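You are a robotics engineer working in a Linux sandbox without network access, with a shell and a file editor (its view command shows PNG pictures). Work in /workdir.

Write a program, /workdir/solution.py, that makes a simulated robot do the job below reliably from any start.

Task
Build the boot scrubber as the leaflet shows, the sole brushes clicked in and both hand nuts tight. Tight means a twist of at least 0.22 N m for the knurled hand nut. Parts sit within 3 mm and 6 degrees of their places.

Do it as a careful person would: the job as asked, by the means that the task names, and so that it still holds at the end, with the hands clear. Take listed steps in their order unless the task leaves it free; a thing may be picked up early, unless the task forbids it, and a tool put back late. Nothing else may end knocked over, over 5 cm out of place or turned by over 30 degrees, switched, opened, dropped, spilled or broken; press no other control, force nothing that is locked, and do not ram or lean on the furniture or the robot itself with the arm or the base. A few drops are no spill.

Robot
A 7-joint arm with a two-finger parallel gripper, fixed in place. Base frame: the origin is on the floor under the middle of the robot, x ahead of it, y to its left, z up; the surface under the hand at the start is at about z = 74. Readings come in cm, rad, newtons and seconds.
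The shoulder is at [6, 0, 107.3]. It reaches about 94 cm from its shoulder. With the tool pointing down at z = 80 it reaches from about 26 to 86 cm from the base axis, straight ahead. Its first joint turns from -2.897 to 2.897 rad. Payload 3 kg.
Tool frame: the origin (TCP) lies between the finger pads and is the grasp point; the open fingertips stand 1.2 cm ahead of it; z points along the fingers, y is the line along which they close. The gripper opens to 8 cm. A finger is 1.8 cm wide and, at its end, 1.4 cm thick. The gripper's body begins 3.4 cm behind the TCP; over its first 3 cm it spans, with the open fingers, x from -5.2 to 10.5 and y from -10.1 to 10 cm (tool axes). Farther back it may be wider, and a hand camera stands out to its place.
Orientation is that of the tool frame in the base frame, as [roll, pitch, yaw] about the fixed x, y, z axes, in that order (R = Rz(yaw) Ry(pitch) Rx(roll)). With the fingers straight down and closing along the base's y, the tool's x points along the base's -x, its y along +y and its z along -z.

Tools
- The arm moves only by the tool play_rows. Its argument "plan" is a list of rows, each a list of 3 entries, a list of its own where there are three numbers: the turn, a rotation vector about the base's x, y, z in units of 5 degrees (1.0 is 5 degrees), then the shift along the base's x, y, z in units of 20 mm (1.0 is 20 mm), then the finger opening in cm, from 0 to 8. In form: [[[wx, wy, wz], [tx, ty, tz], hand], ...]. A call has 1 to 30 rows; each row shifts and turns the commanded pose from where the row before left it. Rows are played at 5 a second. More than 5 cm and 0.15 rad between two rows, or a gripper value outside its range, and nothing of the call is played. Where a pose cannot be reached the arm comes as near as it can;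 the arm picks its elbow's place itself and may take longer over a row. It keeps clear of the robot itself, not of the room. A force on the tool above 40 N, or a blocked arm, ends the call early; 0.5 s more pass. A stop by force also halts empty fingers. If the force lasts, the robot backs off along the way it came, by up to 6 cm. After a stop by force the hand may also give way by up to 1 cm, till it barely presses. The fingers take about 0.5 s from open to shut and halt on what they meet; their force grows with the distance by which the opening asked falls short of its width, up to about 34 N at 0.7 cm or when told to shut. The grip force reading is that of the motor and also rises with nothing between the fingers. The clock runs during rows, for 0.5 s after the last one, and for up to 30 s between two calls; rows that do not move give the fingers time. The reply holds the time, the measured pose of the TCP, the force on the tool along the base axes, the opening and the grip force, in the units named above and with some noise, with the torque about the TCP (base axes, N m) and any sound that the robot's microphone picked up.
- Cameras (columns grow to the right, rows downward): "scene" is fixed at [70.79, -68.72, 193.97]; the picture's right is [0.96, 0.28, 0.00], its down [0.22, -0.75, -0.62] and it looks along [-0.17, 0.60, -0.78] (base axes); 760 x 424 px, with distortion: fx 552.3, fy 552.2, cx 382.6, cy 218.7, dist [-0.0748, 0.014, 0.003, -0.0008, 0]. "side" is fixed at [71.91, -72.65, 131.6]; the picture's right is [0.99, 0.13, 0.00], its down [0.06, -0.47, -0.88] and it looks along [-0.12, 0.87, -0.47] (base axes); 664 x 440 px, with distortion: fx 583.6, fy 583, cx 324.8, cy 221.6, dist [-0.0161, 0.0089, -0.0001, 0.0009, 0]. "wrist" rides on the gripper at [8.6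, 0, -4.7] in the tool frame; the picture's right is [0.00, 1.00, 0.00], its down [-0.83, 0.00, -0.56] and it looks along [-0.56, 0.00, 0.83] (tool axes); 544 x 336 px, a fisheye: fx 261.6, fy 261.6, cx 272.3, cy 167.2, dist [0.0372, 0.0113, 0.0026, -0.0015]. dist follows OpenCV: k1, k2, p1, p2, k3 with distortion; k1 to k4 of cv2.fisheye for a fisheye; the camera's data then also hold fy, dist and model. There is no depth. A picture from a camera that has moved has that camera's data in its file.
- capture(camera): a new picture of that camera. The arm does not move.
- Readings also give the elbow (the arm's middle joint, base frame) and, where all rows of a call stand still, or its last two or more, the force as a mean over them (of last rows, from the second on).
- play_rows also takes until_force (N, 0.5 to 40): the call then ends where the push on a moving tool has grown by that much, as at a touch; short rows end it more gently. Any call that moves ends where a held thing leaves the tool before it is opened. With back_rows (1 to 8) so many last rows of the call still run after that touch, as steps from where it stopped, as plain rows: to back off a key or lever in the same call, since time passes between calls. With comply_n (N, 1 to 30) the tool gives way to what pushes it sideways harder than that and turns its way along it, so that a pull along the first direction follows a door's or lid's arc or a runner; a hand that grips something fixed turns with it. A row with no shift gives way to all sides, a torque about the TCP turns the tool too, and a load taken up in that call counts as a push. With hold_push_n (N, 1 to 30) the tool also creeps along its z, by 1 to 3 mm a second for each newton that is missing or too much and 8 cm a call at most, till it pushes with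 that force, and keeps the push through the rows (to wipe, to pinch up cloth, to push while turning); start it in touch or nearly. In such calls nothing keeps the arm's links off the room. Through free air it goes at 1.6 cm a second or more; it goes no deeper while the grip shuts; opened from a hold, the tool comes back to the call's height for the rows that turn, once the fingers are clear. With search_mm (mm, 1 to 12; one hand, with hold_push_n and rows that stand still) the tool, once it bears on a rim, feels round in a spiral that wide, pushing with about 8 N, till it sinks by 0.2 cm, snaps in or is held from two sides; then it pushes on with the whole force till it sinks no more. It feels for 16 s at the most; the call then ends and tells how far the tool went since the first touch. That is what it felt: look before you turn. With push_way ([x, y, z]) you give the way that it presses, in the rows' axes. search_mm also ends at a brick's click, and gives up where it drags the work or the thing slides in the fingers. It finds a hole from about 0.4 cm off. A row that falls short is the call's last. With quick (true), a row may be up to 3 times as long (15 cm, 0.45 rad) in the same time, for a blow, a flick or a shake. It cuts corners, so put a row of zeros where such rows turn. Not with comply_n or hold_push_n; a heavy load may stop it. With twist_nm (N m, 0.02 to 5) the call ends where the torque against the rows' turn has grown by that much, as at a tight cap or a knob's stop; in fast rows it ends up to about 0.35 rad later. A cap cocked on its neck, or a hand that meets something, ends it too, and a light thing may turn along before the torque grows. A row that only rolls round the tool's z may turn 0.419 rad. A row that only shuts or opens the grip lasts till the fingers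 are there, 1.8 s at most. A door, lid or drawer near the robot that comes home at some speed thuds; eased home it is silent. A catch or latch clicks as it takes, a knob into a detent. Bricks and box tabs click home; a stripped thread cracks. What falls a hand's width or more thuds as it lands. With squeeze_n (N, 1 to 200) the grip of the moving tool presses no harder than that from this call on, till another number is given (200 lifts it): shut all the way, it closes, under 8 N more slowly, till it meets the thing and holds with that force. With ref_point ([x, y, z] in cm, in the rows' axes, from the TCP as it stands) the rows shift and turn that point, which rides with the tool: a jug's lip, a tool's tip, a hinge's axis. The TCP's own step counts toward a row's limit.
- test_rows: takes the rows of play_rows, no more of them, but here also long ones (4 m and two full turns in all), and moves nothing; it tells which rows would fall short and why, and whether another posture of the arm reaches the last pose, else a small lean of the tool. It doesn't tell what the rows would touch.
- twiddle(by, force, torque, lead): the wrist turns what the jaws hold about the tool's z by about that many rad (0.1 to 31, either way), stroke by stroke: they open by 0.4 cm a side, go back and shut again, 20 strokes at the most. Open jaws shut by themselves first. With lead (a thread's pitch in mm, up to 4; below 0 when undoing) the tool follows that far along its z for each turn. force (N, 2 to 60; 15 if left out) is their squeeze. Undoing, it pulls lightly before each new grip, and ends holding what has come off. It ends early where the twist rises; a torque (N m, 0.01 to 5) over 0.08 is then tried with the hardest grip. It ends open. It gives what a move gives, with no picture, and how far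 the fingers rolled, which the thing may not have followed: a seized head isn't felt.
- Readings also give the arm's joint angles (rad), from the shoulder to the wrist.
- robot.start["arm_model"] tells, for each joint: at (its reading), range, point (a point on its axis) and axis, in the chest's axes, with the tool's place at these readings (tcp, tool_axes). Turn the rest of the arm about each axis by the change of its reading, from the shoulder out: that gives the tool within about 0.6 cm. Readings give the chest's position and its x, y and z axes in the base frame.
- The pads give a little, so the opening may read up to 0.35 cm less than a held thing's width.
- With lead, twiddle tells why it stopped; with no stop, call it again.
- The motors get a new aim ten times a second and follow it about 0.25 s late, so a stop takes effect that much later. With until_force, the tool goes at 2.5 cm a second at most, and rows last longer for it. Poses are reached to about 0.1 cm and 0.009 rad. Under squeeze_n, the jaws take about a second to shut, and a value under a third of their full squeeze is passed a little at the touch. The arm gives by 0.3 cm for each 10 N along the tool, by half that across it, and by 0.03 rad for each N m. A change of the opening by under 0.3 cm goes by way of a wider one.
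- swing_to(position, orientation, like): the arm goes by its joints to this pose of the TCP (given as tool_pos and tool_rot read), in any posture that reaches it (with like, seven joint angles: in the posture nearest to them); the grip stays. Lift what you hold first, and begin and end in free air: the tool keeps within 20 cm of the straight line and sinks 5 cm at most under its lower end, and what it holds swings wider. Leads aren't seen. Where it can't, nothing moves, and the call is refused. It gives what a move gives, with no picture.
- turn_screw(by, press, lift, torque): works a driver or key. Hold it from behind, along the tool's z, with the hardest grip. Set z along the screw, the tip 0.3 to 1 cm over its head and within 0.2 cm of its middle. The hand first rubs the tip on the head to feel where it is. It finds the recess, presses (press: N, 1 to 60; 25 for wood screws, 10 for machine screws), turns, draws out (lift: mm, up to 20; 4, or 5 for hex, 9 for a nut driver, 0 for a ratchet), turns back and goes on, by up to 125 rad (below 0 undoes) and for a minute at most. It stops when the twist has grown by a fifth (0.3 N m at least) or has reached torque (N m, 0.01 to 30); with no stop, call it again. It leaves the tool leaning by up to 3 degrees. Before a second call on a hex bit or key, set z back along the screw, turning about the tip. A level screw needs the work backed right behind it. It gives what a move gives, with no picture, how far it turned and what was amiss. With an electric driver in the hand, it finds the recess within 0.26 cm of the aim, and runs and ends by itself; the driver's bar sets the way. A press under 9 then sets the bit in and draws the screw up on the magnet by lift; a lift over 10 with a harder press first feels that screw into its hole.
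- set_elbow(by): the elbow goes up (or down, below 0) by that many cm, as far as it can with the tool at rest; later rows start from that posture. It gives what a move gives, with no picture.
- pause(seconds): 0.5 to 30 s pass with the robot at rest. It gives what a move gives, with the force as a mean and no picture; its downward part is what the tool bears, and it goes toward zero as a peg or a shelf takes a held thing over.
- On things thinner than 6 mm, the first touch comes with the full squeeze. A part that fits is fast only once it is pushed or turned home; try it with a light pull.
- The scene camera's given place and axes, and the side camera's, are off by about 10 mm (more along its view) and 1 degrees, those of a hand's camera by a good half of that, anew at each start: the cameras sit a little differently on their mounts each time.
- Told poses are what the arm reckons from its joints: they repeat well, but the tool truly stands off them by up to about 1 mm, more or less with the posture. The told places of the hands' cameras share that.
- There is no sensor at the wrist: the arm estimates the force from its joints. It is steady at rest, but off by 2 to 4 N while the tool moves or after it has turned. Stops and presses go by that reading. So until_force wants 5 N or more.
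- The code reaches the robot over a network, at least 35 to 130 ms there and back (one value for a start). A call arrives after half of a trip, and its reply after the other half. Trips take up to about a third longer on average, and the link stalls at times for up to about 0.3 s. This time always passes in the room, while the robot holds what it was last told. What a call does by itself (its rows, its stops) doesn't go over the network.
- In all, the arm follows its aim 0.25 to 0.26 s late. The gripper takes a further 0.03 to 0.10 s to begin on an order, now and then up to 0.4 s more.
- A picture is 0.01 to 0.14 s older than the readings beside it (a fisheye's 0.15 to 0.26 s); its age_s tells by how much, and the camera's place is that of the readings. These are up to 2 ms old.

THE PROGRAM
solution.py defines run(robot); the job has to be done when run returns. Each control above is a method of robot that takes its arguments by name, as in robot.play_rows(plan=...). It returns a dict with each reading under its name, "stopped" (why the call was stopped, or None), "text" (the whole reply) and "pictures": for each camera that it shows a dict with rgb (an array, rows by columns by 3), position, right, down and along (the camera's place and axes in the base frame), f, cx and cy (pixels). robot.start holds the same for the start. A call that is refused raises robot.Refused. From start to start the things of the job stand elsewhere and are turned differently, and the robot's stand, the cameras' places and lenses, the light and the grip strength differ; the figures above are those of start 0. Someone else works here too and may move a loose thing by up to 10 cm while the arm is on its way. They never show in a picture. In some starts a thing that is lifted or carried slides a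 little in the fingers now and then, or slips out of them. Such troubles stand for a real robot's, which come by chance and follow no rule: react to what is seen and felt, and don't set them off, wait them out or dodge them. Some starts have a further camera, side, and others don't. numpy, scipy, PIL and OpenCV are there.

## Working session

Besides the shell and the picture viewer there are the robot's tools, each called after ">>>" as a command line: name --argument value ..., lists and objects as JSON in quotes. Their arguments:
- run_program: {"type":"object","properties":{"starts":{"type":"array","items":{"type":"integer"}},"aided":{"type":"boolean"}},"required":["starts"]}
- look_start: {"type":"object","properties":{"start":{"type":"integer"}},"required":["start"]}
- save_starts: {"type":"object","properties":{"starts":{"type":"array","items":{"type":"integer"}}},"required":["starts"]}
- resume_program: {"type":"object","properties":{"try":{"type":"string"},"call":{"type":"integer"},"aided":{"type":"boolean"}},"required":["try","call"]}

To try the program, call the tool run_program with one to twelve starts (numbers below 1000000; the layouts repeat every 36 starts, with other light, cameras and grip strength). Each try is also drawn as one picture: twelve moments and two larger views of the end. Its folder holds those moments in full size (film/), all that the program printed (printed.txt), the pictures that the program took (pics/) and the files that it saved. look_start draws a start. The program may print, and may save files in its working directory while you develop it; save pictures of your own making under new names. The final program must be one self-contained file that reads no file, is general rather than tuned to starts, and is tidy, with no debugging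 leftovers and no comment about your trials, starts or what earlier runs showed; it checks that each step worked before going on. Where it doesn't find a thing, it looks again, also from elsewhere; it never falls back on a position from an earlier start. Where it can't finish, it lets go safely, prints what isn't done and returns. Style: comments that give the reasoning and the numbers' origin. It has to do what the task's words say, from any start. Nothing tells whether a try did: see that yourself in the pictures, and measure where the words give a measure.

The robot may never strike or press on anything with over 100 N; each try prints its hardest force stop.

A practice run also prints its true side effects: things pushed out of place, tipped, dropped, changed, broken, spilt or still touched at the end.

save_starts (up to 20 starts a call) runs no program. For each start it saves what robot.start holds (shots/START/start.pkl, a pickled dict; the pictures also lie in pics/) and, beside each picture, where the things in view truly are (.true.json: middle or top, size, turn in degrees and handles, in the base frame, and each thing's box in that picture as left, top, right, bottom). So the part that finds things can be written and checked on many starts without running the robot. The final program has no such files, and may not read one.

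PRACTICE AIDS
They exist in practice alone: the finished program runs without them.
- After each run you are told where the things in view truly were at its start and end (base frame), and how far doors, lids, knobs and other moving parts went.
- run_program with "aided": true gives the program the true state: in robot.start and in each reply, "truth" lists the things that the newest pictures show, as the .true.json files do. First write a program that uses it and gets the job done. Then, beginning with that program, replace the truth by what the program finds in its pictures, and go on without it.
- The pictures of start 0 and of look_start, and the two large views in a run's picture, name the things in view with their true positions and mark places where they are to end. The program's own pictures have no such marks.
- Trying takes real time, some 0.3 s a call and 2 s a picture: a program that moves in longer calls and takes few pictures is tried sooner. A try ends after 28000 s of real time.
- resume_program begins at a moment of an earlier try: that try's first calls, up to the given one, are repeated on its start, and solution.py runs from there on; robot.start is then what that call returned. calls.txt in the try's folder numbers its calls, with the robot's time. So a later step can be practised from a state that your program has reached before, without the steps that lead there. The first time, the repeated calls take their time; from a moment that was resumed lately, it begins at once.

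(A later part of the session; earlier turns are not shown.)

View /workdir/runs/027_start106/film.png

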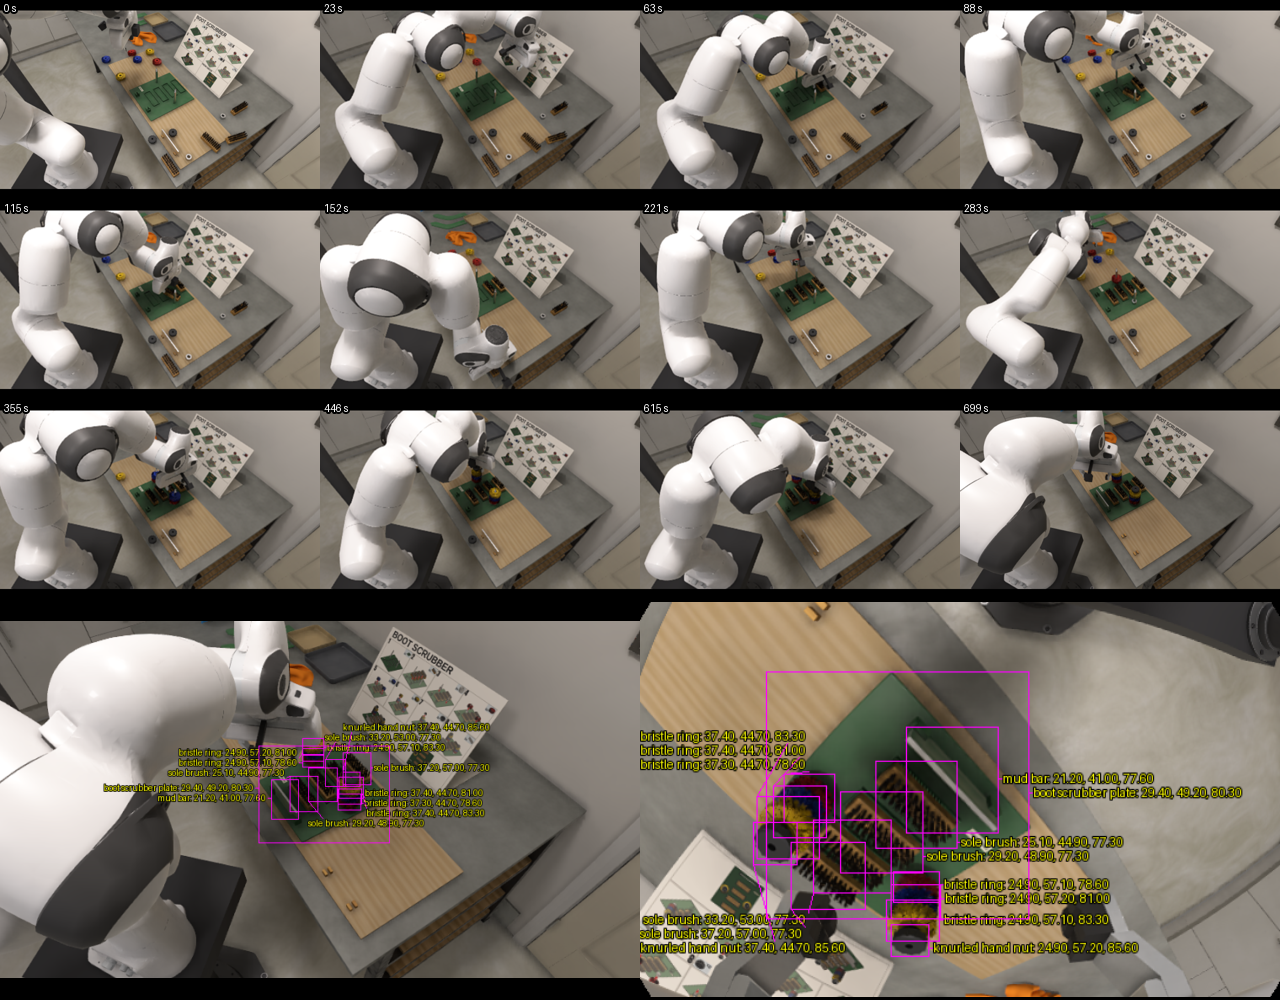

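```bash
cd /workdir && sed -n 1,520p solution.py
```

```text
"""Builds the boot scrubber as its leaflet shows.

The leaflet's steps: (1) the plate, (2) four sole brushes into their pockets, (3) a spacer sleeve
on each post, (4-6) a red, a blue and a yellow bristle ring on each post, (7) the hand nuts,
collar down, (8) the mud bar into its slots.

All measuring is done by fitting the edges of simple models to the wrist camera's pictures. The
camera's mount is first calibrated on the plate. Each part is measured where it lies, again in
the fingers together with the plate, and is checked in its place before the next is fetched.

Lengths are in cm, angles in degrees, forces in N unless said otherwise. The kit's sizes were
measured in close pictures of the wrist camera; the hand's are from the robot's description.
A merit says how well a model fits a picture, from 0 to 1. Costs only rank choices: 1 is as bad
as a hand that leans by 20 degrees, 3 as bad as having to put a part down and grip it anew.
"""
import itertools
from collections import namedtuple
from functools import cached_property

import cv2
import numpy as np
from scipy.ndimage import gaussian_filter1d, grey_opening, maximum_filter
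from scipy.optimize import least_squares
from scipy.spatial.transform import Rotation

X, Y, Z = np.eye(3)
BENCH_Z = 74.0
SHOULDER = np.array([6.0, 0.0, 107.3])
DOWN = np.diag([-1.0, 1.0, -1.0])  # the tool's axes with the fingers straight down

# The plate's frame: origin under its middle, x along the bench, y from the mud bar to the back.
PLATE_TOP = 0.8
POCKET_YS = (11.0, 5.33, -0.33, -6.0)
POSTS = ((-8.8, 2.5), (8.8, 2.5))
POST_TOP = 11.4
SLOT_Y = -11.5
SLOT_TOP = 3.0


class Failed(Exception):
    """A step did not work; the text says what was seen or felt."""


class Regrip(Failed):
    """The part is safe in the fingers, but can't be fitted as it is held."""


class Dropped(Failed):
    """The part has left the fingers."""


class GiveUp(Exception):
    """Trying again would not help."""


# ---------------------------------------------------------------------------------------------
# Geometry
# ---------------------------------------------------------------------------------------------

def first(entry):
    return entry[0]


def unit(v):
    return v / np.maximum(np.linalg.norm(v, axis=-1, keepdims=True), 1e-9)


def turn(vector):
    """The rotation matrix of a rotation vector given in degrees."""
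    return Rotation.from_rotvec(vector, degrees=True).as_matrix()


def turn_vector(matrix):
    return Rotation.from_matrix(matrix).as_rotvec(degrees=True)


def angle_between(a, b):
    return np.degrees(np.arccos(np.clip(a @ b, -1, 1)))


def swing(a, b):
    """The shortest rotation vector that takes the direction a to b."""
    axis = np.cross(a, b)
    return unit(axis if axis.any() else X) * angle_between(a, b)


def heading(v):
    return np.degrees(np.arctan2(v[1], v[0]))


def grid(*axes):
    return np.stack(np.meshgrid(*axes, indexing='ij'), -1).reshape(-1, len(axes)).astype(float)


def span(low, high, step):
    """Evenly spaced numbers from low to high, both included, at most step apart."""
    return np.linspace(low, high, int(np.ceil((high - low) / step - 1e-9)) + 1)


class Pose:
    """A rigid motion: pose(points) moves points, a @ b chains two of them."""

    def __init__(self, p=(0, 0, 0), R=np.eye(3)):
        self.p, self.R = np.array(p, float), R

    def __call__(self, points):
        return np.asarray(points, float) @ self.R.T + self.p

    def __matmul__(self, other):
        return Pose(self(other.p), self.R @ other.R)

    @property
    def inv(self):
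        return Pose(-self.p @ self.R, self.R.T)

    @property
    def axis(self):
        return self.R[:, 2]

    def shifted(self, by):
        return Pose(self.p + by, self.R)

    def nudged(self, six):
        """Shifted by six[:3] and turned by six[3:], both in its own axes."""
        return self @ Pose(six[:3], turn(six[3:6]))

    def gap(self, other):
        """How far, and by what angle, another pose is from this one."""
        return (np.linalg.norm(other.p - self.p),
                np.linalg.norm(turn_vector(other.R @ self.R.T)))


def about(point, vector):
    """The motion that turns things about a point by a rotation vector."""
    return Pose(point, turn(vector)) @ Pose(-point)


# ---------------------------------------------------------------------------------------------
# Pictures
# ---------------------------------------------------------------------------------------------

BOARD_COLOUR = np.array([1.0, 0.83, 0.62])  # the parts board in neutral light; the white balance


def ramp(value, zero, one):
    return np.clip((value - zero) / (one - zero), 0, 1)


# Each feature is higher on its thing than beside it, by about 1 at a clear edge. They use log
# ratios of the channels (gr: green to red, bg: blue to green), which brightness doesn't change.
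FEATURES = {
    'bright': lambda light, gr, bg: 3 * light,
    'dark': lambda light, gr, bg: -3 * light,
    'steel': lambda light, gr, bg: 3 * (light - np.hypot(gr, bg)),
    'grey': lambda light, gr, bg: -3 * light - 2 * np.hypot(gr, bg),
    'green': lambda light, gr, bg: ramp(gr, -0.1, 0.2) * ramp(bg, -0.03, -0.13),
    'board': lambda light, gr, bg: ramp(gr, 0.0, -0.1) * ramp(bg, -0.08, -0.22),
    'red': lambda light, gr, bg: ramp(gr, -0.4, -0.75) * ramp(bg, -0.7, -0.35),
    'blue': lambda light, gr, bg: ramp(bg, 0.15, 0.45),
    'yellow': lambda light, gr, bg: ramp(gr, -0.45, -0.32) * ramp(bg, -0.55, -0.95),
    'brown': lambda light, gr, bg: ramp(gr + bg, -0.62, -0.92) * ramp(gr, -0.18, -0.28),
    # The opening fills the gaps between tufts; the plate is as dark as they are, but green.
    'black': lambda light, gr, bg: ramp(grey_opening(light + 2 * (gr - bg).clip(0), 7), -0.3, -0.8),
}


def finger_boxes(opening):
    """The finger tips and their stems, which lean outward, as (low, high) in the tool frame."""
    boxes = []
    for side in (-1, 1):
        for thick, near, far in ((1.4, -0.9, 1.2), (2.1, -1.8, -0.9), (2.9, -3.4, -1.8)):
            ys = sorted((side * opening / 2, side * (opening / 2 + thick)))
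            boxes.append(((-0.9, ys[0], near), (0.9, ys[1], far)))
    return boxes


class Camera:
    """What is learnt about a camera: how it sits off its told place, and its colour gains."""

    def __init__(self):
        self.mount = Pose()
        self.gains = np.ones(3)


class View:
    """One picture with its camera's geometry."""

    def __init__(self, picture, camera, tool=None, opening=None):
        self.picture, self.camera, self.tool, self.opening = picture, camera, tool, opening
        axes = np.column_stack([picture['right'], picture['down'], picture['along']])
        self.told = Pose(picture['position'], Rotation.from_matrix(axes).as_matrix())
        self.rgb = np.asarray(picture['rgb'], np.float32)
        self.cache = {}

    @property
    def pose(self):
        return self.told @ self.camera.mount

    def project(self, points):
        """Pixels of base-frame points, by OpenCV's fisheye or radial model."""
        lens, k = self.picture, self.picture.get('dist', np.zeros(5))
        x, y, z = np.moveaxis(self.pose.inv(points), -1, 0)
        if lens.get('model') == 'fisheye':
            r = np.maximum(np.hypot(x, y), 1e-9)
            t = np.minimum(np.arctan2(r, z), 1.6)
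            s = t * t
            scale = t * (1 + s * (k[0] + s * (k[1] + s * (k[2] + s * k[3])))) / r
            u, v = x * scale, y * scale
        else:
            # Far outside the picture the polynomial folds back, so such points are held out there.
            z = np.maximum(z, np.hypot(x, y) / 1.5 + 1e-9)
            x, y = x / z, y / z
            s = x * x + y * y
            scale = 1 + s * (k[0] + s * (k[1] + s * k[4]))
            u = x * scale + 2 * k[2] * x * y + k[3] * (s + 2 * x * x)
            v = y * scale + k[2] * (s + 2 * y * y) + 2 * k[3] * x * y
        return np.stack([u * lens['f'] + lens['cx'], v * lens.get('fy', lens['f']) + lens['cy']], -1)

    def layer(self, name):
        """A feature's image, or 'clear': 1 where neither the fingers nor the lens rim hide."""
        if name not in self.cache:
            if name == 'clear':
                self.cache[name] = self.clear_part()
            else:
                # The 6 grey levels keep the grain of dark pixels out of the ratios.
                rgb = cv2.GaussianBlur(self.rgb, (0, 0), 0.7) * self.camera.gains + 6
                r, g, b = np.moveaxis(np.log(rgb), -1, 0)
                light = np.log(rgb.mean(-1))
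                self.cache[name] = FEATURES[name](light - np.median(light), g - r, b - g)
            self.cache[name] = self.cache[name].astype(np.float32)
        return self.cache[name]

    def clear_part(self):
        rows, columns = self.rgb.shape[:2]
        mask = np.zeros((rows, columns), np.uint8)
        mask[1:-1, 1:-1] = 1
        if self.tool is not None:
            v, u = np.mgrid[:rows, :columns]
            mask[np.hypot(u - columns / 2, v - rows / 2) > 0.55 * columns] = 0  # black corners
            palm = [((0, y, -3.6), (2.6, y + 2, -3.4)) for y in range(-10, 10, 2)]
            for low, high in finger_boxes(self.opening) + palm:
                corners = self.project(self.tool(grid(*zip(low, high)))).round().astype(np.int32)
                cv2.fillConvexPoly(mask, cv2.convexHull(corners), 0)
        return cv2.erode(mask, np.ones((7, 7), np.uint8))

    def sample(self, name, pixels):
        """Values of 'rgb' or of a layer at the pixels, interpolated."""
        image = self.rgb if name == 'rgb' else self.layer(name)
        flat = pixels.reshape(-1, 2).astype(np.float32)
        padded = np.concatenate([flat, np.zeros((1024 - len(flat) % 1024, 2), np.float32)])
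        values = cv2.remap(image, padded.reshape(-1, 1024, 2), None, cv2.INTER_LINEAR,
                           borderMode=cv2.BORDER_REPLICATE)
        values = values.reshape((-1,) + image.shape[2:])[:len(flat)]
        return values.reshape(pixels.shape[:-1] + image.shape[2:])

    def at(self, name, points):
        return self.sample(name, self.project(points))

    def shows(self, point):
        return self.at('clear', point) > 0.5


# ---------------------------------------------------------------------------------------------
# Models of the things. Each has its origin in the middle of its underside and z up.
# ---------------------------------------------------------------------------------------------

# Points on an edge with their outward normals. The feature is higher inside the edge (None: it
# may be either way). A ragged edge, as of bristles, strays from the points by about `slack`.
Edge = namedtuple('Edge', 'feature points normals slack', defaults=[0.0])


def across_sight(points, tangents, outward, eye):
    """Normals of an edge that are square to the line of sight and point outward."""
    normals = unit(np.cross(tangents, points - eye))
    return normals * np.sign((normals * outward).sum(-1, keepdims=True))


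def box_outline(low, high, rounding, eye, step):
    """The silhouette of a box with rounded edges: where a face that is seen meets a hidden one."""
    bounds = np.array([low, high], float) + [[rounding], [-rounding]]
    seen = [eye < bounds[0] - rounding, eye > bounds[1] + rounding]
    points, normals = [np.zeros((0, 3))], [np.zeros((0, 3))]
    for along, i, j in itertools.product(range(3), (0, 1), (0, 1)):
        a, b = (along + 1) % 3, (along + 2) % 3
        if seen[i][a] != seen[j][b]:
            ticks = span(*bounds[:, along], step)
            line, outward = np.zeros((len(ticks) - 1, 3)), np.zeros(3)
            line[:, along] = (ticks[1:] + ticks[:-1]) / 2
            line[:, [a, b]] = bounds[i, a], bounds[j, b]
            outward[[a, b]] = i - 0.5, j - 0.5
            normals.append(across_sight(line, np.eye(3)[along], outward, eye))
            points.append(line + rounding * normals[-1])
    return np.concatenate(points), np.concatenate(normals)


def box_skin(low, high, step):
    """Points all over a box's surface."""
    points = grid(*(span(a, b, step) for a, b in zip(low, high)))
    return points[(np.isclose(points, low) | np.isclose(points, high)).any(1)]


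SPOKES = np.array([turn(Z * angle) @ X for angle in range(5, 360, 10)])


def circle(radius, height, eye, chosen=slice(None)):
    spokes = SPOKES[chosen]
    points = radius * spokes + height * Z
    return points, across_sight(points, np.cross(Z, spokes), spokes, eye)


def cylinder_outline(radius, low, high, eye):
    side_seen = SPOKES @ eye > radius
    pieces = [circle(radius, low, eye, side_seen != (eye[2] < low)),
              circle(radius, high, eye, side_seen != (eye[2] > high))]
    if side_seen.any():
        half = np.degrees(np.arccos(radius / np.hypot(*eye[:2])))
        for angle in (heading(eye) - half, heading(eye) + half):
            spoke, heights = turn(Z * angle) @ X, np.linspace(low, high, 7)[1:-1, None]
            pieces.append((radius * spoke + heights * Z, np.tile(spoke, (5, 1))))
    return tuple(map(np.concatenate, zip(*pieces)))


def sight_lines(points, eye):
    """For each point, samples along the line of sight before and behind it."""
    return points[:, None] + unit(points - eye)[:, None] * span(-4, 4, 0.2)[:, None]


def beside_cylinder(points, eye, radius, low, high):
    """Which lines of sight through the points pass by a cylinder on the z axis."""
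    x, y, z = np.moveaxis(sight_lines(points, eye), -1, 0)
    return ~((np.hypot(x, y) < radius) & (low < z) & (z < high)).any(1)


# A way to hold a part: the tool's pose in the part's frame; the tool's axes there once the pads
# have squared the part; the opening; how much it is to be avoided; whether it serves for fitting.
Grip = namedtuple('Grip', 'pose squared width cost final')
PITCHES = (-20, -10, 0, 10, 20, 30, 38, 46)  # about the closing line; above 0 the camera goes up
UPRIGHT = np.eye(3)
ON_END = turn(-90 * Y)


def grip_at(place, width, pitch, cost=0.0, roll=0, skew=0, rest=UPRIGHT):
    """A grip from above as the part stands when turned by `rest`.

    A camera that hangs low sees little of the part's top, so that way costs twice as much.
    """
    squared = turn(Y * pitch) @ DOWN
    final = rest is UPRIGHT and roll == skew == 0 and pitch in PITCHES
    cost += max(pitch, -2 * pitch) / 20 + 3 * (not final) + (abs(roll) + abs(skew)) / 10
    pose = Pose(place, rest.T @ turn(Z * skew) @ turn(X * roll) @ squared)
    return Grip(pose, rest.T @ squared, width, cost, final)


class Shape:
    """edges(eye, up) tell the thing in a picture taken from that point, both in its own frame;
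    details(eye) help to fit it.

    Loose parts also have:
      probe       about half the width of their narrowest patch of colour
      yaw_step    how finely their turn is searched
      spins       the turns about z that leave them as they are
      reversible  whether top and bottom are alike
      tilts       by which they may lean over the board's edge
      falls       the ways in which they can lie when toppled
      rests       the ways in which they can be put down, the nearest to upright first
      seated      the merit halfway between a fit to the part in its seat and one to the empty seat
    """
    yaw_step, spins, reversible = 15, (0, 180), False
    sure = 0.7  # a fit with this merit is looked into no further

    def __init__(self, name, size):
        self.name, self.size = name, np.array(size, float)
        self.low, self.high = self.size * [-0.5, -0.5, 0], self.size * [0.5, 0.5, 1]
        self.width, self.height, self.middle = size[1], size[2], size[2] / 2 * Z

    def details(self, eye):
        return []

    @cached_property
    def skin(self):
        return box_skin(self.low, self.high, 0.8)

    def covers(self, pose, points, margin=0.0):
        return (abs(pose.inv(points)[..., :2]) < self.size[:2] / 2 + margin).all(-1)

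    def holds(self, pose, points, margin=0.0):
        return (abs(pose.inv(points) - self.middle) < self.size / 2 + margin).all(-1)

    def alike(self, pose):
        """The poses in which it looks the same, leaving out those that are needlessly upside down."""
        ends = [pose]
        if self.reversible:
            ends = [end for end in (pose, pose @ about(self.middle, 180 * X)) if end.axis[2] > -0.5]
        return [end @ Pose(R=turn(Z * spin)) for end in ends for spin in self.spins]


class Slab(Shape):
    probe = 0.7

    def __init__(self, name, size, feature, rounding, step):
        super().__init__(name, size)
        self.feature, self.rounding, self.step = feature, rounding, step

    def edges(self, eye, up):
        return [Edge(self.feature, *box_outline(self.low, self.high, self.rounding, eye, self.step))]


class Round(Shape):
    """A part that goes on a post.

    Near the ground the hand can pitch from -21 to 54 degrees. So a part that lay on its side is
    let go leaning by up to 27 degrees, and drops upright; it would take 44 to topple the nut.
    """
    spins, reversible, falls = range(0, 360, 15), True, [turn(90 * Y)]
    rests = [turn(Y * tilt * side) for tilt in (0, 9, 18, 27, 48, 90, 97, 103, 108, 180) for side in (1, -1)]

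    def __init__(self, name, diameter, height, grip_height):
        super().__init__(name, (diameter, diameter, height))
        self.radius = diameter / 2
        self.grips = [grip_at((grip_height + rise) * Z, diameter, pitch, rise, roll)
                      for pitch in PITCHES for rise in (0, 0.3, 0.6) for roll in (0, -14, 14)]
        self.grips += [grip_at(self.middle + 0.4 * Z, diameter, pitch, 4) for pitch in range(-180, 180, 4)]

    @cached_property
    def skin(self):
        return np.concatenate([self.radius * share * SPOKES[::2] + z * Z
                               for share in (0.35, 0.7, 1) for z in span(0, self.height, 1.2)])

    def end_circle(self, feature, radius, eye):
        """A circle on the end that faces the eye; nothing if that end is seen edge on."""
        seen = slice(None) if abs(unit(eye - self.middle)[2]) > 0.25 else slice(0)
        return Edge(feature, *circle(radius, self.height * (eye[2] > self.height / 2), eye, seen))


class Sleeve(Round):
    """Polished steel: what faces up shines, the rest mirrors the bench."""
    probe, tilts, seated = 0.28, (14, 19, 24, 30), 0.47

    def edges(self, eye, up):
        if abs(up[2]) > 0.7:
            return [self.end_circle('steel', self.radius, eye), self.end_circle('dark', 0.63, eye)]
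        gleam = heading(unit(up * [1, 1, 0]) + unit(eye * [1, 1, 0]))  # here the side mirrors the ceiling
        spokes = turn(np.outer(gleam + span(-50, 50, 10), Z)) @ X
        pieces = [(self.radius * spokes + z * Z, np.cross(Z, spokes), (z - 1) * Z) for z in (0, self.height)]
        pieces += [(self.radius * spoke + np.outer(span(0.3, 1.7, 0.35), Z), Z, spoke - spokes[5])
                   for spoke in spokes[[0, -1]]]
        return [Edge('steel', np.concatenate([piece[0] for piece in pieces]),
                     np.concatenate([across_sight(*piece, eye) for piece in pieces]), 0.04)]

    def details(self, eye):
        return [Edge(None, *cylinder_outline(self.radius, 0, self.height, eye), 0.04)]


class Ring(Round):
    """A flat hub in a wheel of bristles."""
    probe, tilts, seated = 0.6, (6, 9, 12), 0.58

    def __init__(self, colour):
        super().__init__(colour + ' ring', 5.8, 2.4, 2.0)
        self.colour = colour

    def edges(self, eye, up):
        return [Edge(self.colour, *cylinder_outline(2.77, 0.2, self.height - 0.2, eye), 0.15)]

    def details(self, eye):
        return [self.end_circle('bright', 1.59, eye), self.end_circle('dark', 0.65, eye)]


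class Nut(Round):
    """A knurled head on a narrower collar."""
    probe, tilts, seated, sure, reversible = 0.4, (12, 19, 26, 33, 40), 0.34, 0.8, False
    falls = [turn(48 * Y), turn(90 * Y), turn(180 * Y)]  # on both rims, on the head's rim, on its top
    head, collar = (1.82, 0.8, 2.1), (1.2, 0.0, 0.8)

    def edges(self, eye, up):
        edges = []
        for piece, other in itertools.permutations((self.head, self.collar)):
            points, normals = cylinder_outline(*piece, eye)
            outer = beside_cylinder(points, eye, *other)
            edges.append(Edge('grey', points[outer], normals[outer], 0.04))
        return edges

    def details(self, eye):
        return [self.end_circle('dark', 0.42, eye)]

    @cached_property
    def skin(self):
        return np.concatenate([radius * share * SPOKES[::2] + z * Z for share in (0.35, 0.7, 1)
                               for radius, *ends in (self.head, self.collar) for z in ends])


class Long(Shape):
    """A part too long for the fingers to close on its ends.

    The hand can't roll it back about its length. Toppled, it is stood on end and gripped anew.
    """

    def __init__(self, name, size):
        super().__init__(name, size)
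        # At these pitches and places the hand clears the ground both before and after the turn.
        self.grips = self.upright_grips() + [
            grip_at(self.middle + along * X, self.size[1 + quarter % 2], pitch, 8,
                    rest=turn(90 * quarter * Z) @ ON_END)
            for quarter in range(4) for pitch, along in ((70, 0), (70, 1.5), (-40, 2), (-50, 3))]
        # One that leans on something is first laid flat.
        self.grips += [
            grip_at(self.middle + along * X, self.size[1 + quarter % 2], pitch,
                    14 + abs(along) / 3, roll, rest=turn(90 * quarter * X))
            for quarter in (1, 2, 3) for pitch in (-15, 0, 15, 30)
            for along in 0.7 * span(-1, 1, 1) * self.high[0] for roll in (0, -14, 14, -26, 26)]


class Brush(Long):
    """A wooden block with black bristles."""
    probe, yaw_step, tilts, sure = 0.5, 10, (4, 7, 11, 15, 21), 0.62
    falls = [turn(95 * X), turn(180 * X), turn(98 * Y)]  # on side or end it leans on the bristles
    rests = [UPRIGHT, turn(98 * Y), turn(-98 * Y), turn(90 * X), turn(-90 * X), turn(180 * X)]
    block = 1.6

    @cached_property
```

```bash
cd /workdir && sed -n 520,1000p solution.py
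```

```text
    @cached_property
    def skin(self):
        return np.concatenate([box_skin(self.low, [*self.high[:2], self.block], 0.8),
                               box_skin([-4.6, -1.3, self.block + 0.7], [4.6, 1.3, self.height], 0.9)])

    def upright_grips(self):
        """The fingertips take the wood 0.9 above its foot, clear of the pocket's rim.

        The rolled and skewed grips only serve to fetch a brush in from the edge of the arm's reach.
        """
        askew = (0, 0), (-14, 0), (14, 0), (-26, 0), (26, 0), (0, -20), (0, 20)
        return [grip_at((along, 0, 2.1 + rise), self.width, pitch, abs(along) / 3 + 2 * rise, *turns)
                for along in span(-3, 3, 1.5) for rise in (0, 0.4, 1.1)
                for pitch in PITCHES for turns in askew]

    def edges(self, eye, up):
        points, normals = box_outline(self.low, [*self.high[:2], self.block], 0.15, eye, 0.4)
        tufts, outward = box_outline([-4.5, -1.15, self.block], [4.5, 1.15, 3.55], 0, eye, 0.7)
        above = eye[2] > self.block
        bare = points[:, 2] < (self.block - 0.3 if above else self.height)
        lines = sight_lines(tufts, eye)
        free = above | ~((lines > self.low) & (lines < [*self.high[:2], self.block + 0.1])).all(2).any(1)
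        return [Edge('brown', points[bare], normals[bare]), Edge('black', tufts[free], outward[free], 0.25)]


class Bar(Long):
    """Polished steel: what faces up shines, the rest mirrors the bench."""
    probe, yaw_step, tilts, seated, reversible = 0.27, 3, (), 0.6, True
    falls = [turn(90 * X), ON_END]
    rests = [UPRIGHT, ON_END, ON_END.T, turn(90 * X), turn(-90 * X)]

    def upright_grips(self):
        """The pads take its upper edge, between the forks that it comes in and between the slots."""
        return [grip_at((along, 0, 3.7), self.width, pitch, abs(along))
                for pitch in PITCHES for along in (-3, 0, 3)]

    def edges(self, eye, up):
        low, high, axis = self.low.copy(), self.high.copy(), abs(up).argmax()
        low[axis] = high[axis] = (high if up[axis] > 0 else low)[axis]
        return [Edge('steel', *box_outline(low, high, 0, eye, 0.3))]

    def details(self, eye):
        return [Edge(None, *box_outline(self.low, self.high, 0, eye, 0.3), 0.04)]


PLATE = Slab('plate', (24, 27, PLATE_TOP), 'green', 0.2, 0.6)
BOARD = Slab('parts board', (78, 30, 0.6), 'board', 0.15, 1.5)
LEAFLET = Slab('leaflet', (42, 29.7, 0.2), 'bright', 0.0, 2.5)  # A3, leaning back by 30 degrees
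BRUSH = Brush('sole brush', (9.8, 3.0, 3.8))
BAR = Bar('mud bar', (13.0, 0.6, 4.5))
SLEEVE = Sleeve('spacer sleeve', 2.56, 2.0, 1.7)
NUT = Nut('hand nut', 3.7, 2.1, 1.8)
RINGS = [Ring(colour) for colour in ('red', 'blue', 'yellow')]


def leaflet_steps():
    """Each part with its seat in the plate's frame, in the leaflet's order."""
    steps = [(BRUSH, Pose((0, y, PLATE_TOP))) for y in POCKET_YS]
    height = PLATE_TOP
    for shape in [SLEEVE, *RINGS, NUT]:
        steps += [(shape, Pose((*post, height))) for post in POSTS]
        height += shape.height
    return steps + [(BAR, Pose((0, SLOT_Y, PLATE_TOP)))]


STEPS = leaflet_steps()


# ---------------------------------------------------------------------------------------------
# Fitting models to pictures
# ---------------------------------------------------------------------------------------------

def contrast(views, shape, pose, shifts=np.zeros((1, 3)), probe=None):
    """For each shift of the pose, how clearly the features drop across its edges (up to 1).

    The two samples lie `probe` inside and outside of an edge, so errors of that size don't hurt.
    """
    probe = probe or shape.probe
    total, count = np.zeros(len(shifts)), np.zeros(len(shifts))
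    for view in views:
        for feature, points, normals, _ in shape.edges(pose.inv(view.pose.p), pose.R[2]):
            inner = view.project(pose(points - probe * normals) + shifts[:, None])
            outer = view.project(pose(points + probe * normals) + shifts[:, None])
            seen = view.sample('clear', outer) * view.sample('clear', inner)
            drop = np.clip(view.sample(feature, inner) - view.sample(feature, outer), -1, 1)
            total += (drop * seen).sum(1)
            count += 0.7 * seen.sum(1) + 0.3 * len(points)  # hiding an edge mustn't pay
    return total / np.maximum(count, 1)


class Matches:
    """A model's edge points, each paired with the picture's edge within `reach` pixels of it."""

    def __init__(self, view, shape, pose, reach):
        self.view, self.expected = view, 0
        found, eye = [], pose.inv(view.pose.p)
        steps = np.arange(-np.ceil(reach) - 3, np.ceil(reach) + 3.1, 0.5)
        for feature, points, normals, slack in shape.edges(eye, pose.R[2]) + shape.details(eye):
            pixels = view.project(pose(points))
            per_cm = (view.project(pose(points + 0.02 * normals)) - pixels) / 0.02
            across, weights = unit(per_cm), 1 / (1 + slack * np.linalg.norm(per_cm, axis=1))
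            lines = pixels[:, None] + across[:, None] * steps[:, None]
            # The feature says whether an edge is of the right kind. Its exact place is taken
            # from the plain colours, whose steepest slope stays put in a blurred picture.
            slope = gaussian_filter1d(view.sample('rgb', lines), 1.5, axis=1, order=1)
            slope = np.linalg.norm(slope, axis=2)
            values = view.sample(feature or 'bright', lines)
            drop = np.roll(values, 4, 1) - np.roll(values, -4, 1)
            before, after = np.roll(slope, 1, 1), np.roll(slope, -1, 1)
            merit = ((slope >= before) & (slope > after) & (abs(steps) <= reach)) * np.sqrt(slope)
            merit *= ramp(drop if feature else abs(drop), 0.25, 0.8) * np.exp(-0.5 * (steps / reach) ** 2)
            best = np.arange(len(points)), merit.argmax(1)
            bend = np.minimum(before[best] - 2 * slope[best] + after[best], -1e-6)
            offset = steps[best[1]] + 0.25 * (before[best] - after[best]) / bend
            seen = view.sample('clear', pixels) > 0.5
            good = seen & (merit[best] > 0)
            found.append([a[good] for a in (points, pixels + across * offset[:, None], across, weights)])
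            self.expected += 0.7 * seen.sum() + 0.3 * len(points)
        self.points, self.pixels, self.across, self.weights = map(np.concatenate, zip(*found))

    def errors(self, pose):
        offsets = self.view.project(pose(self.points)) - self.pixels
        return (offsets * self.across).sum(1) * self.weights


def soften(errors, scale=0.7):
    """Pixel errors reshaped so that least squares all but ignores wrong pairs (Cauchy loss)."""
    return np.sign(errors) * scale * np.sqrt(np.log1p((errors / scale) ** 2))


def refine(views, shape, pose, leeway, reaches=(5, 3, 2), frame=None):
    """Fits a pose to the edges. Returns it, with the share of its edge points that were found.

    leeway: by how much it may be off, as 3 shifts and 3 turns in its own axes or in the frame's.
    """
    frame, leeway, six = frame or pose, np.maximum(leeway, 1e-4), np.zeros(6)
    within = frame.inv @ pose
    for reach in reaches:
        matches = [Matches(view, shape, pose, reach) for view in views]

        def errors(six):
            trial = frame.nudged(six * leeway) @ within
            return np.concatenate([soften(m.errors(trial)) for m in matches] + [six])

        six = least_squares(errors, six, max_nfev=8).x
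        pose = frame.nudged(six * leeway) @ within
    found = sum((abs(m.errors(pose)) < 1).sum() for m in matches)
    return pose, found / max(sum(m.expected for m in matches), 1)


def best_guesses(views, shape, poses, shifts, probe=None, count=1):
    """Of the poses, each at its best shift, the few with the highest contrast."""
    ranked = []
    for pose in poses:
        scores = contrast(views, shape, pose, shifts, probe)
        ranked.append((scores.max(), pose.shifted(shifts[scores.argmax()])))
    return [pose for _, pose in sorted(ranked, key=lambda entry: -entry[0])[:count]]


def calibrate(views, camera, plate):
    """Finds the wrist camera's mount and the plate's pose together. Returns the plate's pose.

    The mount is told only to about 0.6 cm and 0.6 degrees. Its error turns with the hand while
    the plate stays, so views from several sides tell the two apart.
    """
    leeway = np.array([0.6] * 6 + [5, 5, 0.05, 0.1, 0.1, 10])
    numbers, flat = np.zeros(12), plate
    for reach in (14, 7, 3, 2):
        matches = [Matches(view, PLATE, plate, reach) for view in views]

        def errors(numbers):
            camera.mount = Pose().nudged(numbers[:6])
            trial = flat.nudged(numbers[6:])
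            return np.concatenate([soften(m.errors(trial), reach / 4) for m in matches]
                                  + [numbers / leeway])

        numbers = least_squares(errors, numbers, max_nfev=15).x
        camera.mount, plate = Pose().nudged(numbers[:6]), flat.nudged(numbers[6:])
        for view in views:
            view.cache.pop('clear')
    return plate


# ---------------------------------------------------------------------------------------------
# Finding things
# ---------------------------------------------------------------------------------------------

def balance(camera, colours, true_colour):
    """Sets the camera's gains so that the middle one of these colours comes out as the true one."""
    gains = np.median(true_colour / unit(colours.reshape(-1, 3) + 1), axis=0)
    camera.gains = gains / gains.mean()


def spot_plate(view):
    """The plate to within a few cm from one picture, its front toward the robot, or None."""
    spots = grid(span(10, 90, 1.5), span(-60, 60, 1.5), [BENCH_Z + BOARD.size[2]])
    patch = grid(span(-10, 10, 4), span(-10, 10, 4), [PLATE_TOP])
    pixels = view.project(spots[:, None] + patch)
    green = (view.sample('green', pixels) * view.sample('clear', pixels)).mean(1)
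    poses = [Pose(R=turn(Z * yaw)) for yaw in range(0, 180, 5)]
    plate = best_guesses([view], PLATE, poses, spots[np.argsort(-green)[:300]], 1.2)[0]
    if plate.R[:, 1] @ (plate.p - SHOULDER) < 0:
        plate = plate @ Pose(R=turn(180 * Z))
    return plate if contrast([view], PLATE, plate, probe=1.2)[0] > 0.5 else None


def spot_leaflet(views, plate):
    """The leaflet stands somewhere behind the plate, facing it."""
    poses = [plate @ Pose([0, 0, 12.3], turn(Z * yaw) @ turn(60 * X)) for yaw in range(-15, 16, 3)]
    shifts = grid(span(-24, 24, 1.5), span(23, 47, 1.5), [0]) @ plate.R.T
    guess = best_guesses(views, LEAFLET, poses, shifts, 1.0)[0]
    return refine(views, LEAFLET, guess, np.array([2, 0.5, 1, 0.5, 2, 1]), (10, 5, 3))[0]


CELL = 0.25  # of the plan views; a sleeve's shining end is two cells wide


def plan_view(views, feature, points):
    """The feature at the points as a mean over the views, in which the near ones count most."""
    total, weights = 0.0, 1e-9
    for view in views:
        pixels = view.project(points)
        weight = view.sample('clear', pixels) * (30 / np.linalg.norm(points - view.pose.p, axis=-1)) ** 4
        total, weights = total + weight * view.sample(feature, pixels), weights + weight
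    return (total / weights).astype(np.float32)


def likely_spots(views, shape, attitude, ground, axes):
    """Where a plan view shows the shape's outline in this attitude, as (score, pose), the best first.

    ground: rows and columns of points on the bench, a CELL apart along the first two axes.
    The plan is drawn at the height of the outline, where all views agree on it.
    """
    lying = Pose(R=attitude) @ Pose(-shape.middle)
    lying = lying.shifted(-lying(shape.skin)[:, 2].min() * Z)
    edges = [edge for edge in shape.edges(lying.inv(1000 * Z), attitude[2]) if len(edge.points)]
    heights = lying(np.concatenate([edge.points for edge in edges]))[:, 2]
    level = heights.mean() if edges[0].feature == 'steel' else lying(shape.middle)[2] + 0.3
    yaws = range(0, 360, shape.yaw_step)
    if abs(attitude[2, 2]) > 0.99:
        yaws = range(0, shape.spins[1], shape.yaw_step)
    elif shape.reversible:
        yaws = range(0, 180, shape.yaw_step)
    plans = [np.pad(plan_view(views, edge.feature, ground + level * Z), 32, 'edge') for edge in edges]
    rows, columns = ground.shape[:2]
    scores = np.zeros((len(yaws), rows, columns), np.float32)
    for score, yaw in zip(scores, yaws):
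        for plan, edge in zip(plans, edges):
            pairs = lying(edge.points[:, None] + shape.probe * edge.normals[:, None] * [[-1], [1]])
            for pair in np.round(pairs @ turn(Z * yaw).T / CELL).astype(int) + 32:
                inner, outer = (plan[i:i + rows, j:j + columns] for i, j, _ in pair)
                score += np.clip(inner - outer, -1, 1)
    best = scores.max(0) / len(heights)
    peaks = np.argwhere((best == maximum_filter(best, 9)) & (best > 0.2))
    spots = [(best[i, j], Pose(ground[i, j], axes @ turn(Z * yaws[scores[:, i, j].argmax()])) @ lying)
             for i, j in peaks]
    return sorted(spots, key=first, reverse=True)


def nearest_views(views, point, count=4):
    showing = [view for view in views if view.shows(point)]
    return sorted(showing, key=lambda view: np.linalg.norm(view.pose.p - point))[:count]


LEAST_MERIT = 0.4  # of a part seen again where it was; bare ground gives up to 0.25


def best_fit(views, shape, starts, leeway, reaches=(4, 3, 2), frame=None):
    """The best of the fits from several starts, as (merit, pose). A faultless fit has merit 1."""
    fits = [refine(views, shape, start, leeway, reaches, frame) for start in starts]
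    return max((((share + contrast(views, shape, pose)[0]) / 2, pose) for pose, share in fits), key=first)


def fit_level(views, shape, starts):
    """Fits a part again that lies as at one of the starts, to within a few mm along the ground."""
    frame = Pose(starts[0](shape.middle))
    return best_fit(views, shape, starts, (0.5, 0.5, 0.04, 0.3, 0.3, 5), (9, 5, 3), frame)


def fit_held(view, shape, expected):
    """The part in the fingers, as (merit, pose), if it is turned as it was gripped.

    The fingers close up to 2 mm off their middle, and its weight may have drawn it down.
    """
    shifts = grid(span(-0.2, 0.2, 0.2), span(-3, 0.3, 0.15)) @ [view.tool.R[:, 1], Z]
    starts = [expected] + best_guesses([view], shape, [expected], shifts, shape.probe / 2)
    level = Pose(view.tool.p, turn(Z * heading(view.tool.R[:, 1])))
    return best_fit([view], shape, starts, (0.2, 0.1, 0.2, 0, 0, 0), (10, 6, 3), level)


def fit_slid(view, shape, expected):
    """The part in the fingers if it has turned between the pads, as (merit, pose)."""
    tool = view.tool
    poses = [about(tool.p, tool.R[:, 1] * pitch) @ expected for pitch in range(-24, 25, 6)]
    shifts = grid(span(-1.4, 1.4, 0.2), [0], span(-0.6, 1.0, 0.2)) @ tool.R.T
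    starts = [expected] + best_guesses([view], shape, poses, shifts, shape.probe / 2, count=3)
    return best_fit([view], shape, starts, (0.4, 0.1, 0.3, 0, 4, 0), (10, 6, 3), tool)


# ---------------------------------------------------------------------------------------------
# The arm
# ---------------------------------------------------------------------------------------------

EYE = np.array([8.6, 0.0, -4.7])    # the wrist camera in the tool frame, and the way it looks
SIGHT = unit(np.array([-0.56, 0.0, 0.83]))
ROLL_RANGE = (-209, 119)            # of the last joint


def posture(tool):
    """A guess at the arm's posture, elbow up: the forearm's frame, and the last joint's angle.

    By the arm's model the links are 32.7 and 39.3 long, and the forearm's axis is bent by 12
    degrees. The last joint sits 8.8 beyond the wrist and 20.7 behind the TCP.
    """
    joint = tool.p - 20.7 * tool.axis
    onward = unit(joint - SHOULDER)
    wrist = joint - 8.8 * unit(onward - (onward @ tool.axis) * tool.axis)
    distance, back = np.linalg.norm(SHOULDER - wrist), unit(SHOULDER - wrist)
    side = unit(np.cross(back, Z))
    cosine = (distance ** 2 + 39.3 ** 2 - 32.7 ** 2) / (2 * 39.3 * distance)
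    rise = np.degrees(np.arccos(np.clip(cosine, -1, 1)))
    along, bent = turn(np.outer([rise, 0.8 * (rise + 12)], side)) @ back
    roll = (heading(-bent @ tool.R * [-1, 1, 1]) + 225) % 360 - 225
    hinge = unit(np.cross(tool.axis, along))  # the wrist's, along which the forearm is widest
    return Pose(wrist, np.column_stack([along, hinge, np.cross(along, hinge)])), roll


def wrist_roll(tool):
    return posture(tool)[1]


def reach_margin(tool):
    """What is to spare of the elbow's range, which keeps the wrist 20.0 to 71.9 from the shoulder,
    or of the last joint's, in tens of degrees. This sorts out poses; test_rows has the last word.
    """
    forearm, roll = posture(tool)
    distance = np.linalg.norm(forearm.p - SHOULDER)
    return min(distance - 20.0, 71.9 - distance, (roll - ROLL_RANGE[0]) / 10, (ROLL_RANGE[1] - roll) / 10)


def lean_and_yaw(tool):
    """The tool's turn as a lean about x and y and a yaw, counted the way the last joint is wound."""
    lean = swing(-Z, tool.axis)
    roughly = heading(tool.p - SHOULDER) - wrist_roll(tool)
    return lean + Z * (roughly + (heading(-(turn(-lean) @ tool.R)[:, 0]) - roughly + 180) % 360 - 180)


def path(poses, step=4.0, angle=8.0):
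    """Small steps through the poses, the first left out, never turning past the last joint's stop."""
    steps = []
    for a, b in zip(poses, poses[1:]):
        start, end = lean_and_yaw(a), lean_and_yaw(b)
        # A row may turn 8.6 degrees; the more the tool leans, the more lean and yaw add up.
        turning = np.linalg.norm(end - start) * (1 + max(np.hypot(*start[:2]), np.hypot(*end[:2])) / 200)
        count = max(np.linalg.norm(b.p - a.p) / step, turning / angle)
        for t in np.linspace(0, 1, int(np.ceil(count - 1e-6)) + 1)[1:]:
            turns = start + t * (end - start)
            steps.append(Pose(a.p + t * (b.p - a.p), turn(turns * [1, 1, 0]) @ turn(turns * Z) @ DOWN))
    return steps


def looking_at(target, distance, yaw, pitch):
    """The tool pose with the target in the middle of the picture. Pitch 34 looks straight down."""
    R = turn(Z * yaw) @ turn(Y * pitch) @ DOWN
    return Pose(target - R @ (EYE + distance * SIGHT), R)


class Arm:
    """The robot's controls, in terms of poses, and its latest readings.

    Rows count from the commanded pose, which isn't told and differs from the measured one while
    something pushes on the hand. So it is reckoned along here, as `aim`.
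    """

    def __init__(self, robot):
        self.robot, self.camera = robot, Camera()
        self.clicks = 0  # brushes heard to snap in, less those heard to pop out
        self.read(robot.pause(seconds=0.5))
        self.aim, self.hand = self.tool, min(self.opening, 8.0)  # the pose and opening asked for

    def read(self, reply):
        self.tool = Pose(reply['tool_pos'], Rotation.from_euler('xyz', reply['tool_rot']).as_matrix())
        self.joints = np.degrees(reply['joint angles'])
        self.opening, self.rolled = reply['opening'], self.joints[6]
        self.force, self.torque = np.array(reply['contact_force']), np.array(reply['wrist_torque'])
        heard = str(reply.get('heard'))
        self.clicks += heard.count('snap') - heard.count('pop')
        return reply['stopped']

    def rows(self, poses):
        return [[(turn_vector(b.R @ a.R.T) / 5).tolist(), ((b.p - a.p) / 2).tolist(), self.hand]
                for a, b in zip([self.aim] + poses, poses)]

    def play(self, poses, rest=0, **options):
        """Goes through the poses, a row each, and rests so many rows. Returns why it was stopped."""
        poses = poses + ([self.aim] + poses)[-1:] * rest
        for start in range(0, len(poses), 30):
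            part = poses[start:start + 30]
            stopped = self.read(self.robot.play_rows(plan=self.rows(part), **options))
            self.aim = self.tool if stopped else part[-1]
            if stopped and 'left the tool' in stopped and self.hand == 0:
                raise Dropped('it slipped out of the fingers')
            if stopped:
                return stopped
        return None

    def move(self, poses, step=4.0, rest=1):
        """Goes through free air; any stop is a surprise."""
        stopped = self.play(path([self.aim] + poses, step), rest)
        # Unloaded, the hand is at its aim but for the joints' friction, so this stops any drift.
        self.aim = Pose((self.aim.p + self.tool.p) / 2, self.tool.R)
        if stopped or self.tool.gap(poses[-1])[0] > 1.5:
            self.aim = self.tool
            raise Failed(f'the arm stopped on its way ({stopped})')

    def contorted(self):
        """Whether upper arm or forearm has twisted over, after which the joints soon meet their stops."""
        return abs(self.joints[2]) > 85 or abs(self.joints[4]) > 120

    def untwist(self, goal):
        """Swings to an upright pose, in the posture with the elbow up and neither link twisted."""
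        like = np.radians([heading(goal.p - SHOULDER), 0, 0, 110, 0, 70, wrist_roll(goal)])
        self.read(self.robot.set_elbow(by=30))
        if self.contorted():
            angles = Rotation.from_matrix(goal.R).as_euler('xyz').tolist()
            self.read(self.robot.swing_to(position=goal.p.tolist(), orientation=angles, like=like.tolist()))
        self.aim = self.tool

    def settle(self, goal):
        """Takes out the millimetre by which the joints' friction may leave the hand off its goal."""
        if self.tool.gap(goal)[0] > 0.08:
            self.play([self.aim.shifted(0.7 * (goal.p - self.tool.p))], 1)

    def feel(self, shift, force, step=0.5):
        """Shifts the hand slowly till the push has grown by the force. Returns why it stopped."""
        start, way = self.aim, unit(shift)
        stopped = self.play(path([start, start.shifted(shift)], step), until_force=force)
        if stopped and "row's line" in stopped:
            self.aim = start.shifted(way * (way @ (self.tool.p - start.p)))
        return stopped

    def search(self, width):
        """Bears lightly on a rim and feels round for the hole, by up to so many cm."""
        self.play([], rest=4, hold_push_n=6, search_mm=10 * width, push_way=[0, 0, -1])
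        self.aim = self.tool

    def roll(self, place, by, lead=0.0):
        """Sets the hand upright at the place and rolls it clockwise, sinking by `lead` for each turn.

        Returns why it was stopped.
        """
        upright = turn(swing(self.aim.axis, -Z)) @ self.aim.R
        poses = [Pose(place - lead * angle / 360 * Z, turn(-angle * Z) @ upright)
                 for angle in np.linspace(0, by, int(abs(by) / 23) + 2)]  # a row may roll 24 degrees
        return self.play(path([self.aim, poses[0]]) + poses[1:])

    def fingers(self, opening, squeeze=200):
        self.hand = float(min(opening, 8.0))
        self.play([], rest=2, squeeze_n=squeeze)

    def can_follow(self, poses):
        coarse = max(len(path([self.aim] + poses)) / (30 - len(poses)), 1)  # a call has 30 rows at most
        rows = self.rows(path([self.aim] + poses, 4.0 * coarse, 8.0 * coarse))
        try:
            return not rows or 'fall short' not in self.robot.test_rows(plan=rows)['text']
        except self.robot.Refused:  # too long a way to be tested
            return False

    def look(self):
        picture = self.robot.capture(camera='wrist')['pictures']['wrist']
        return View(picture, self.camera, self.tool, self.opening)


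# ---------------------------------------------------------------------------------------------
# What is known of the bench, and where the hand has room
# ---------------------------------------------------------------------------------------------

Part = namedtuple('Part', 'merit shape pose views')  # a loose part and the pictures that show it
Held = namedtuple('Held', 'shape pose width')        # a part in the fingers, in the tool's frame

HAND_BOXES = [
```

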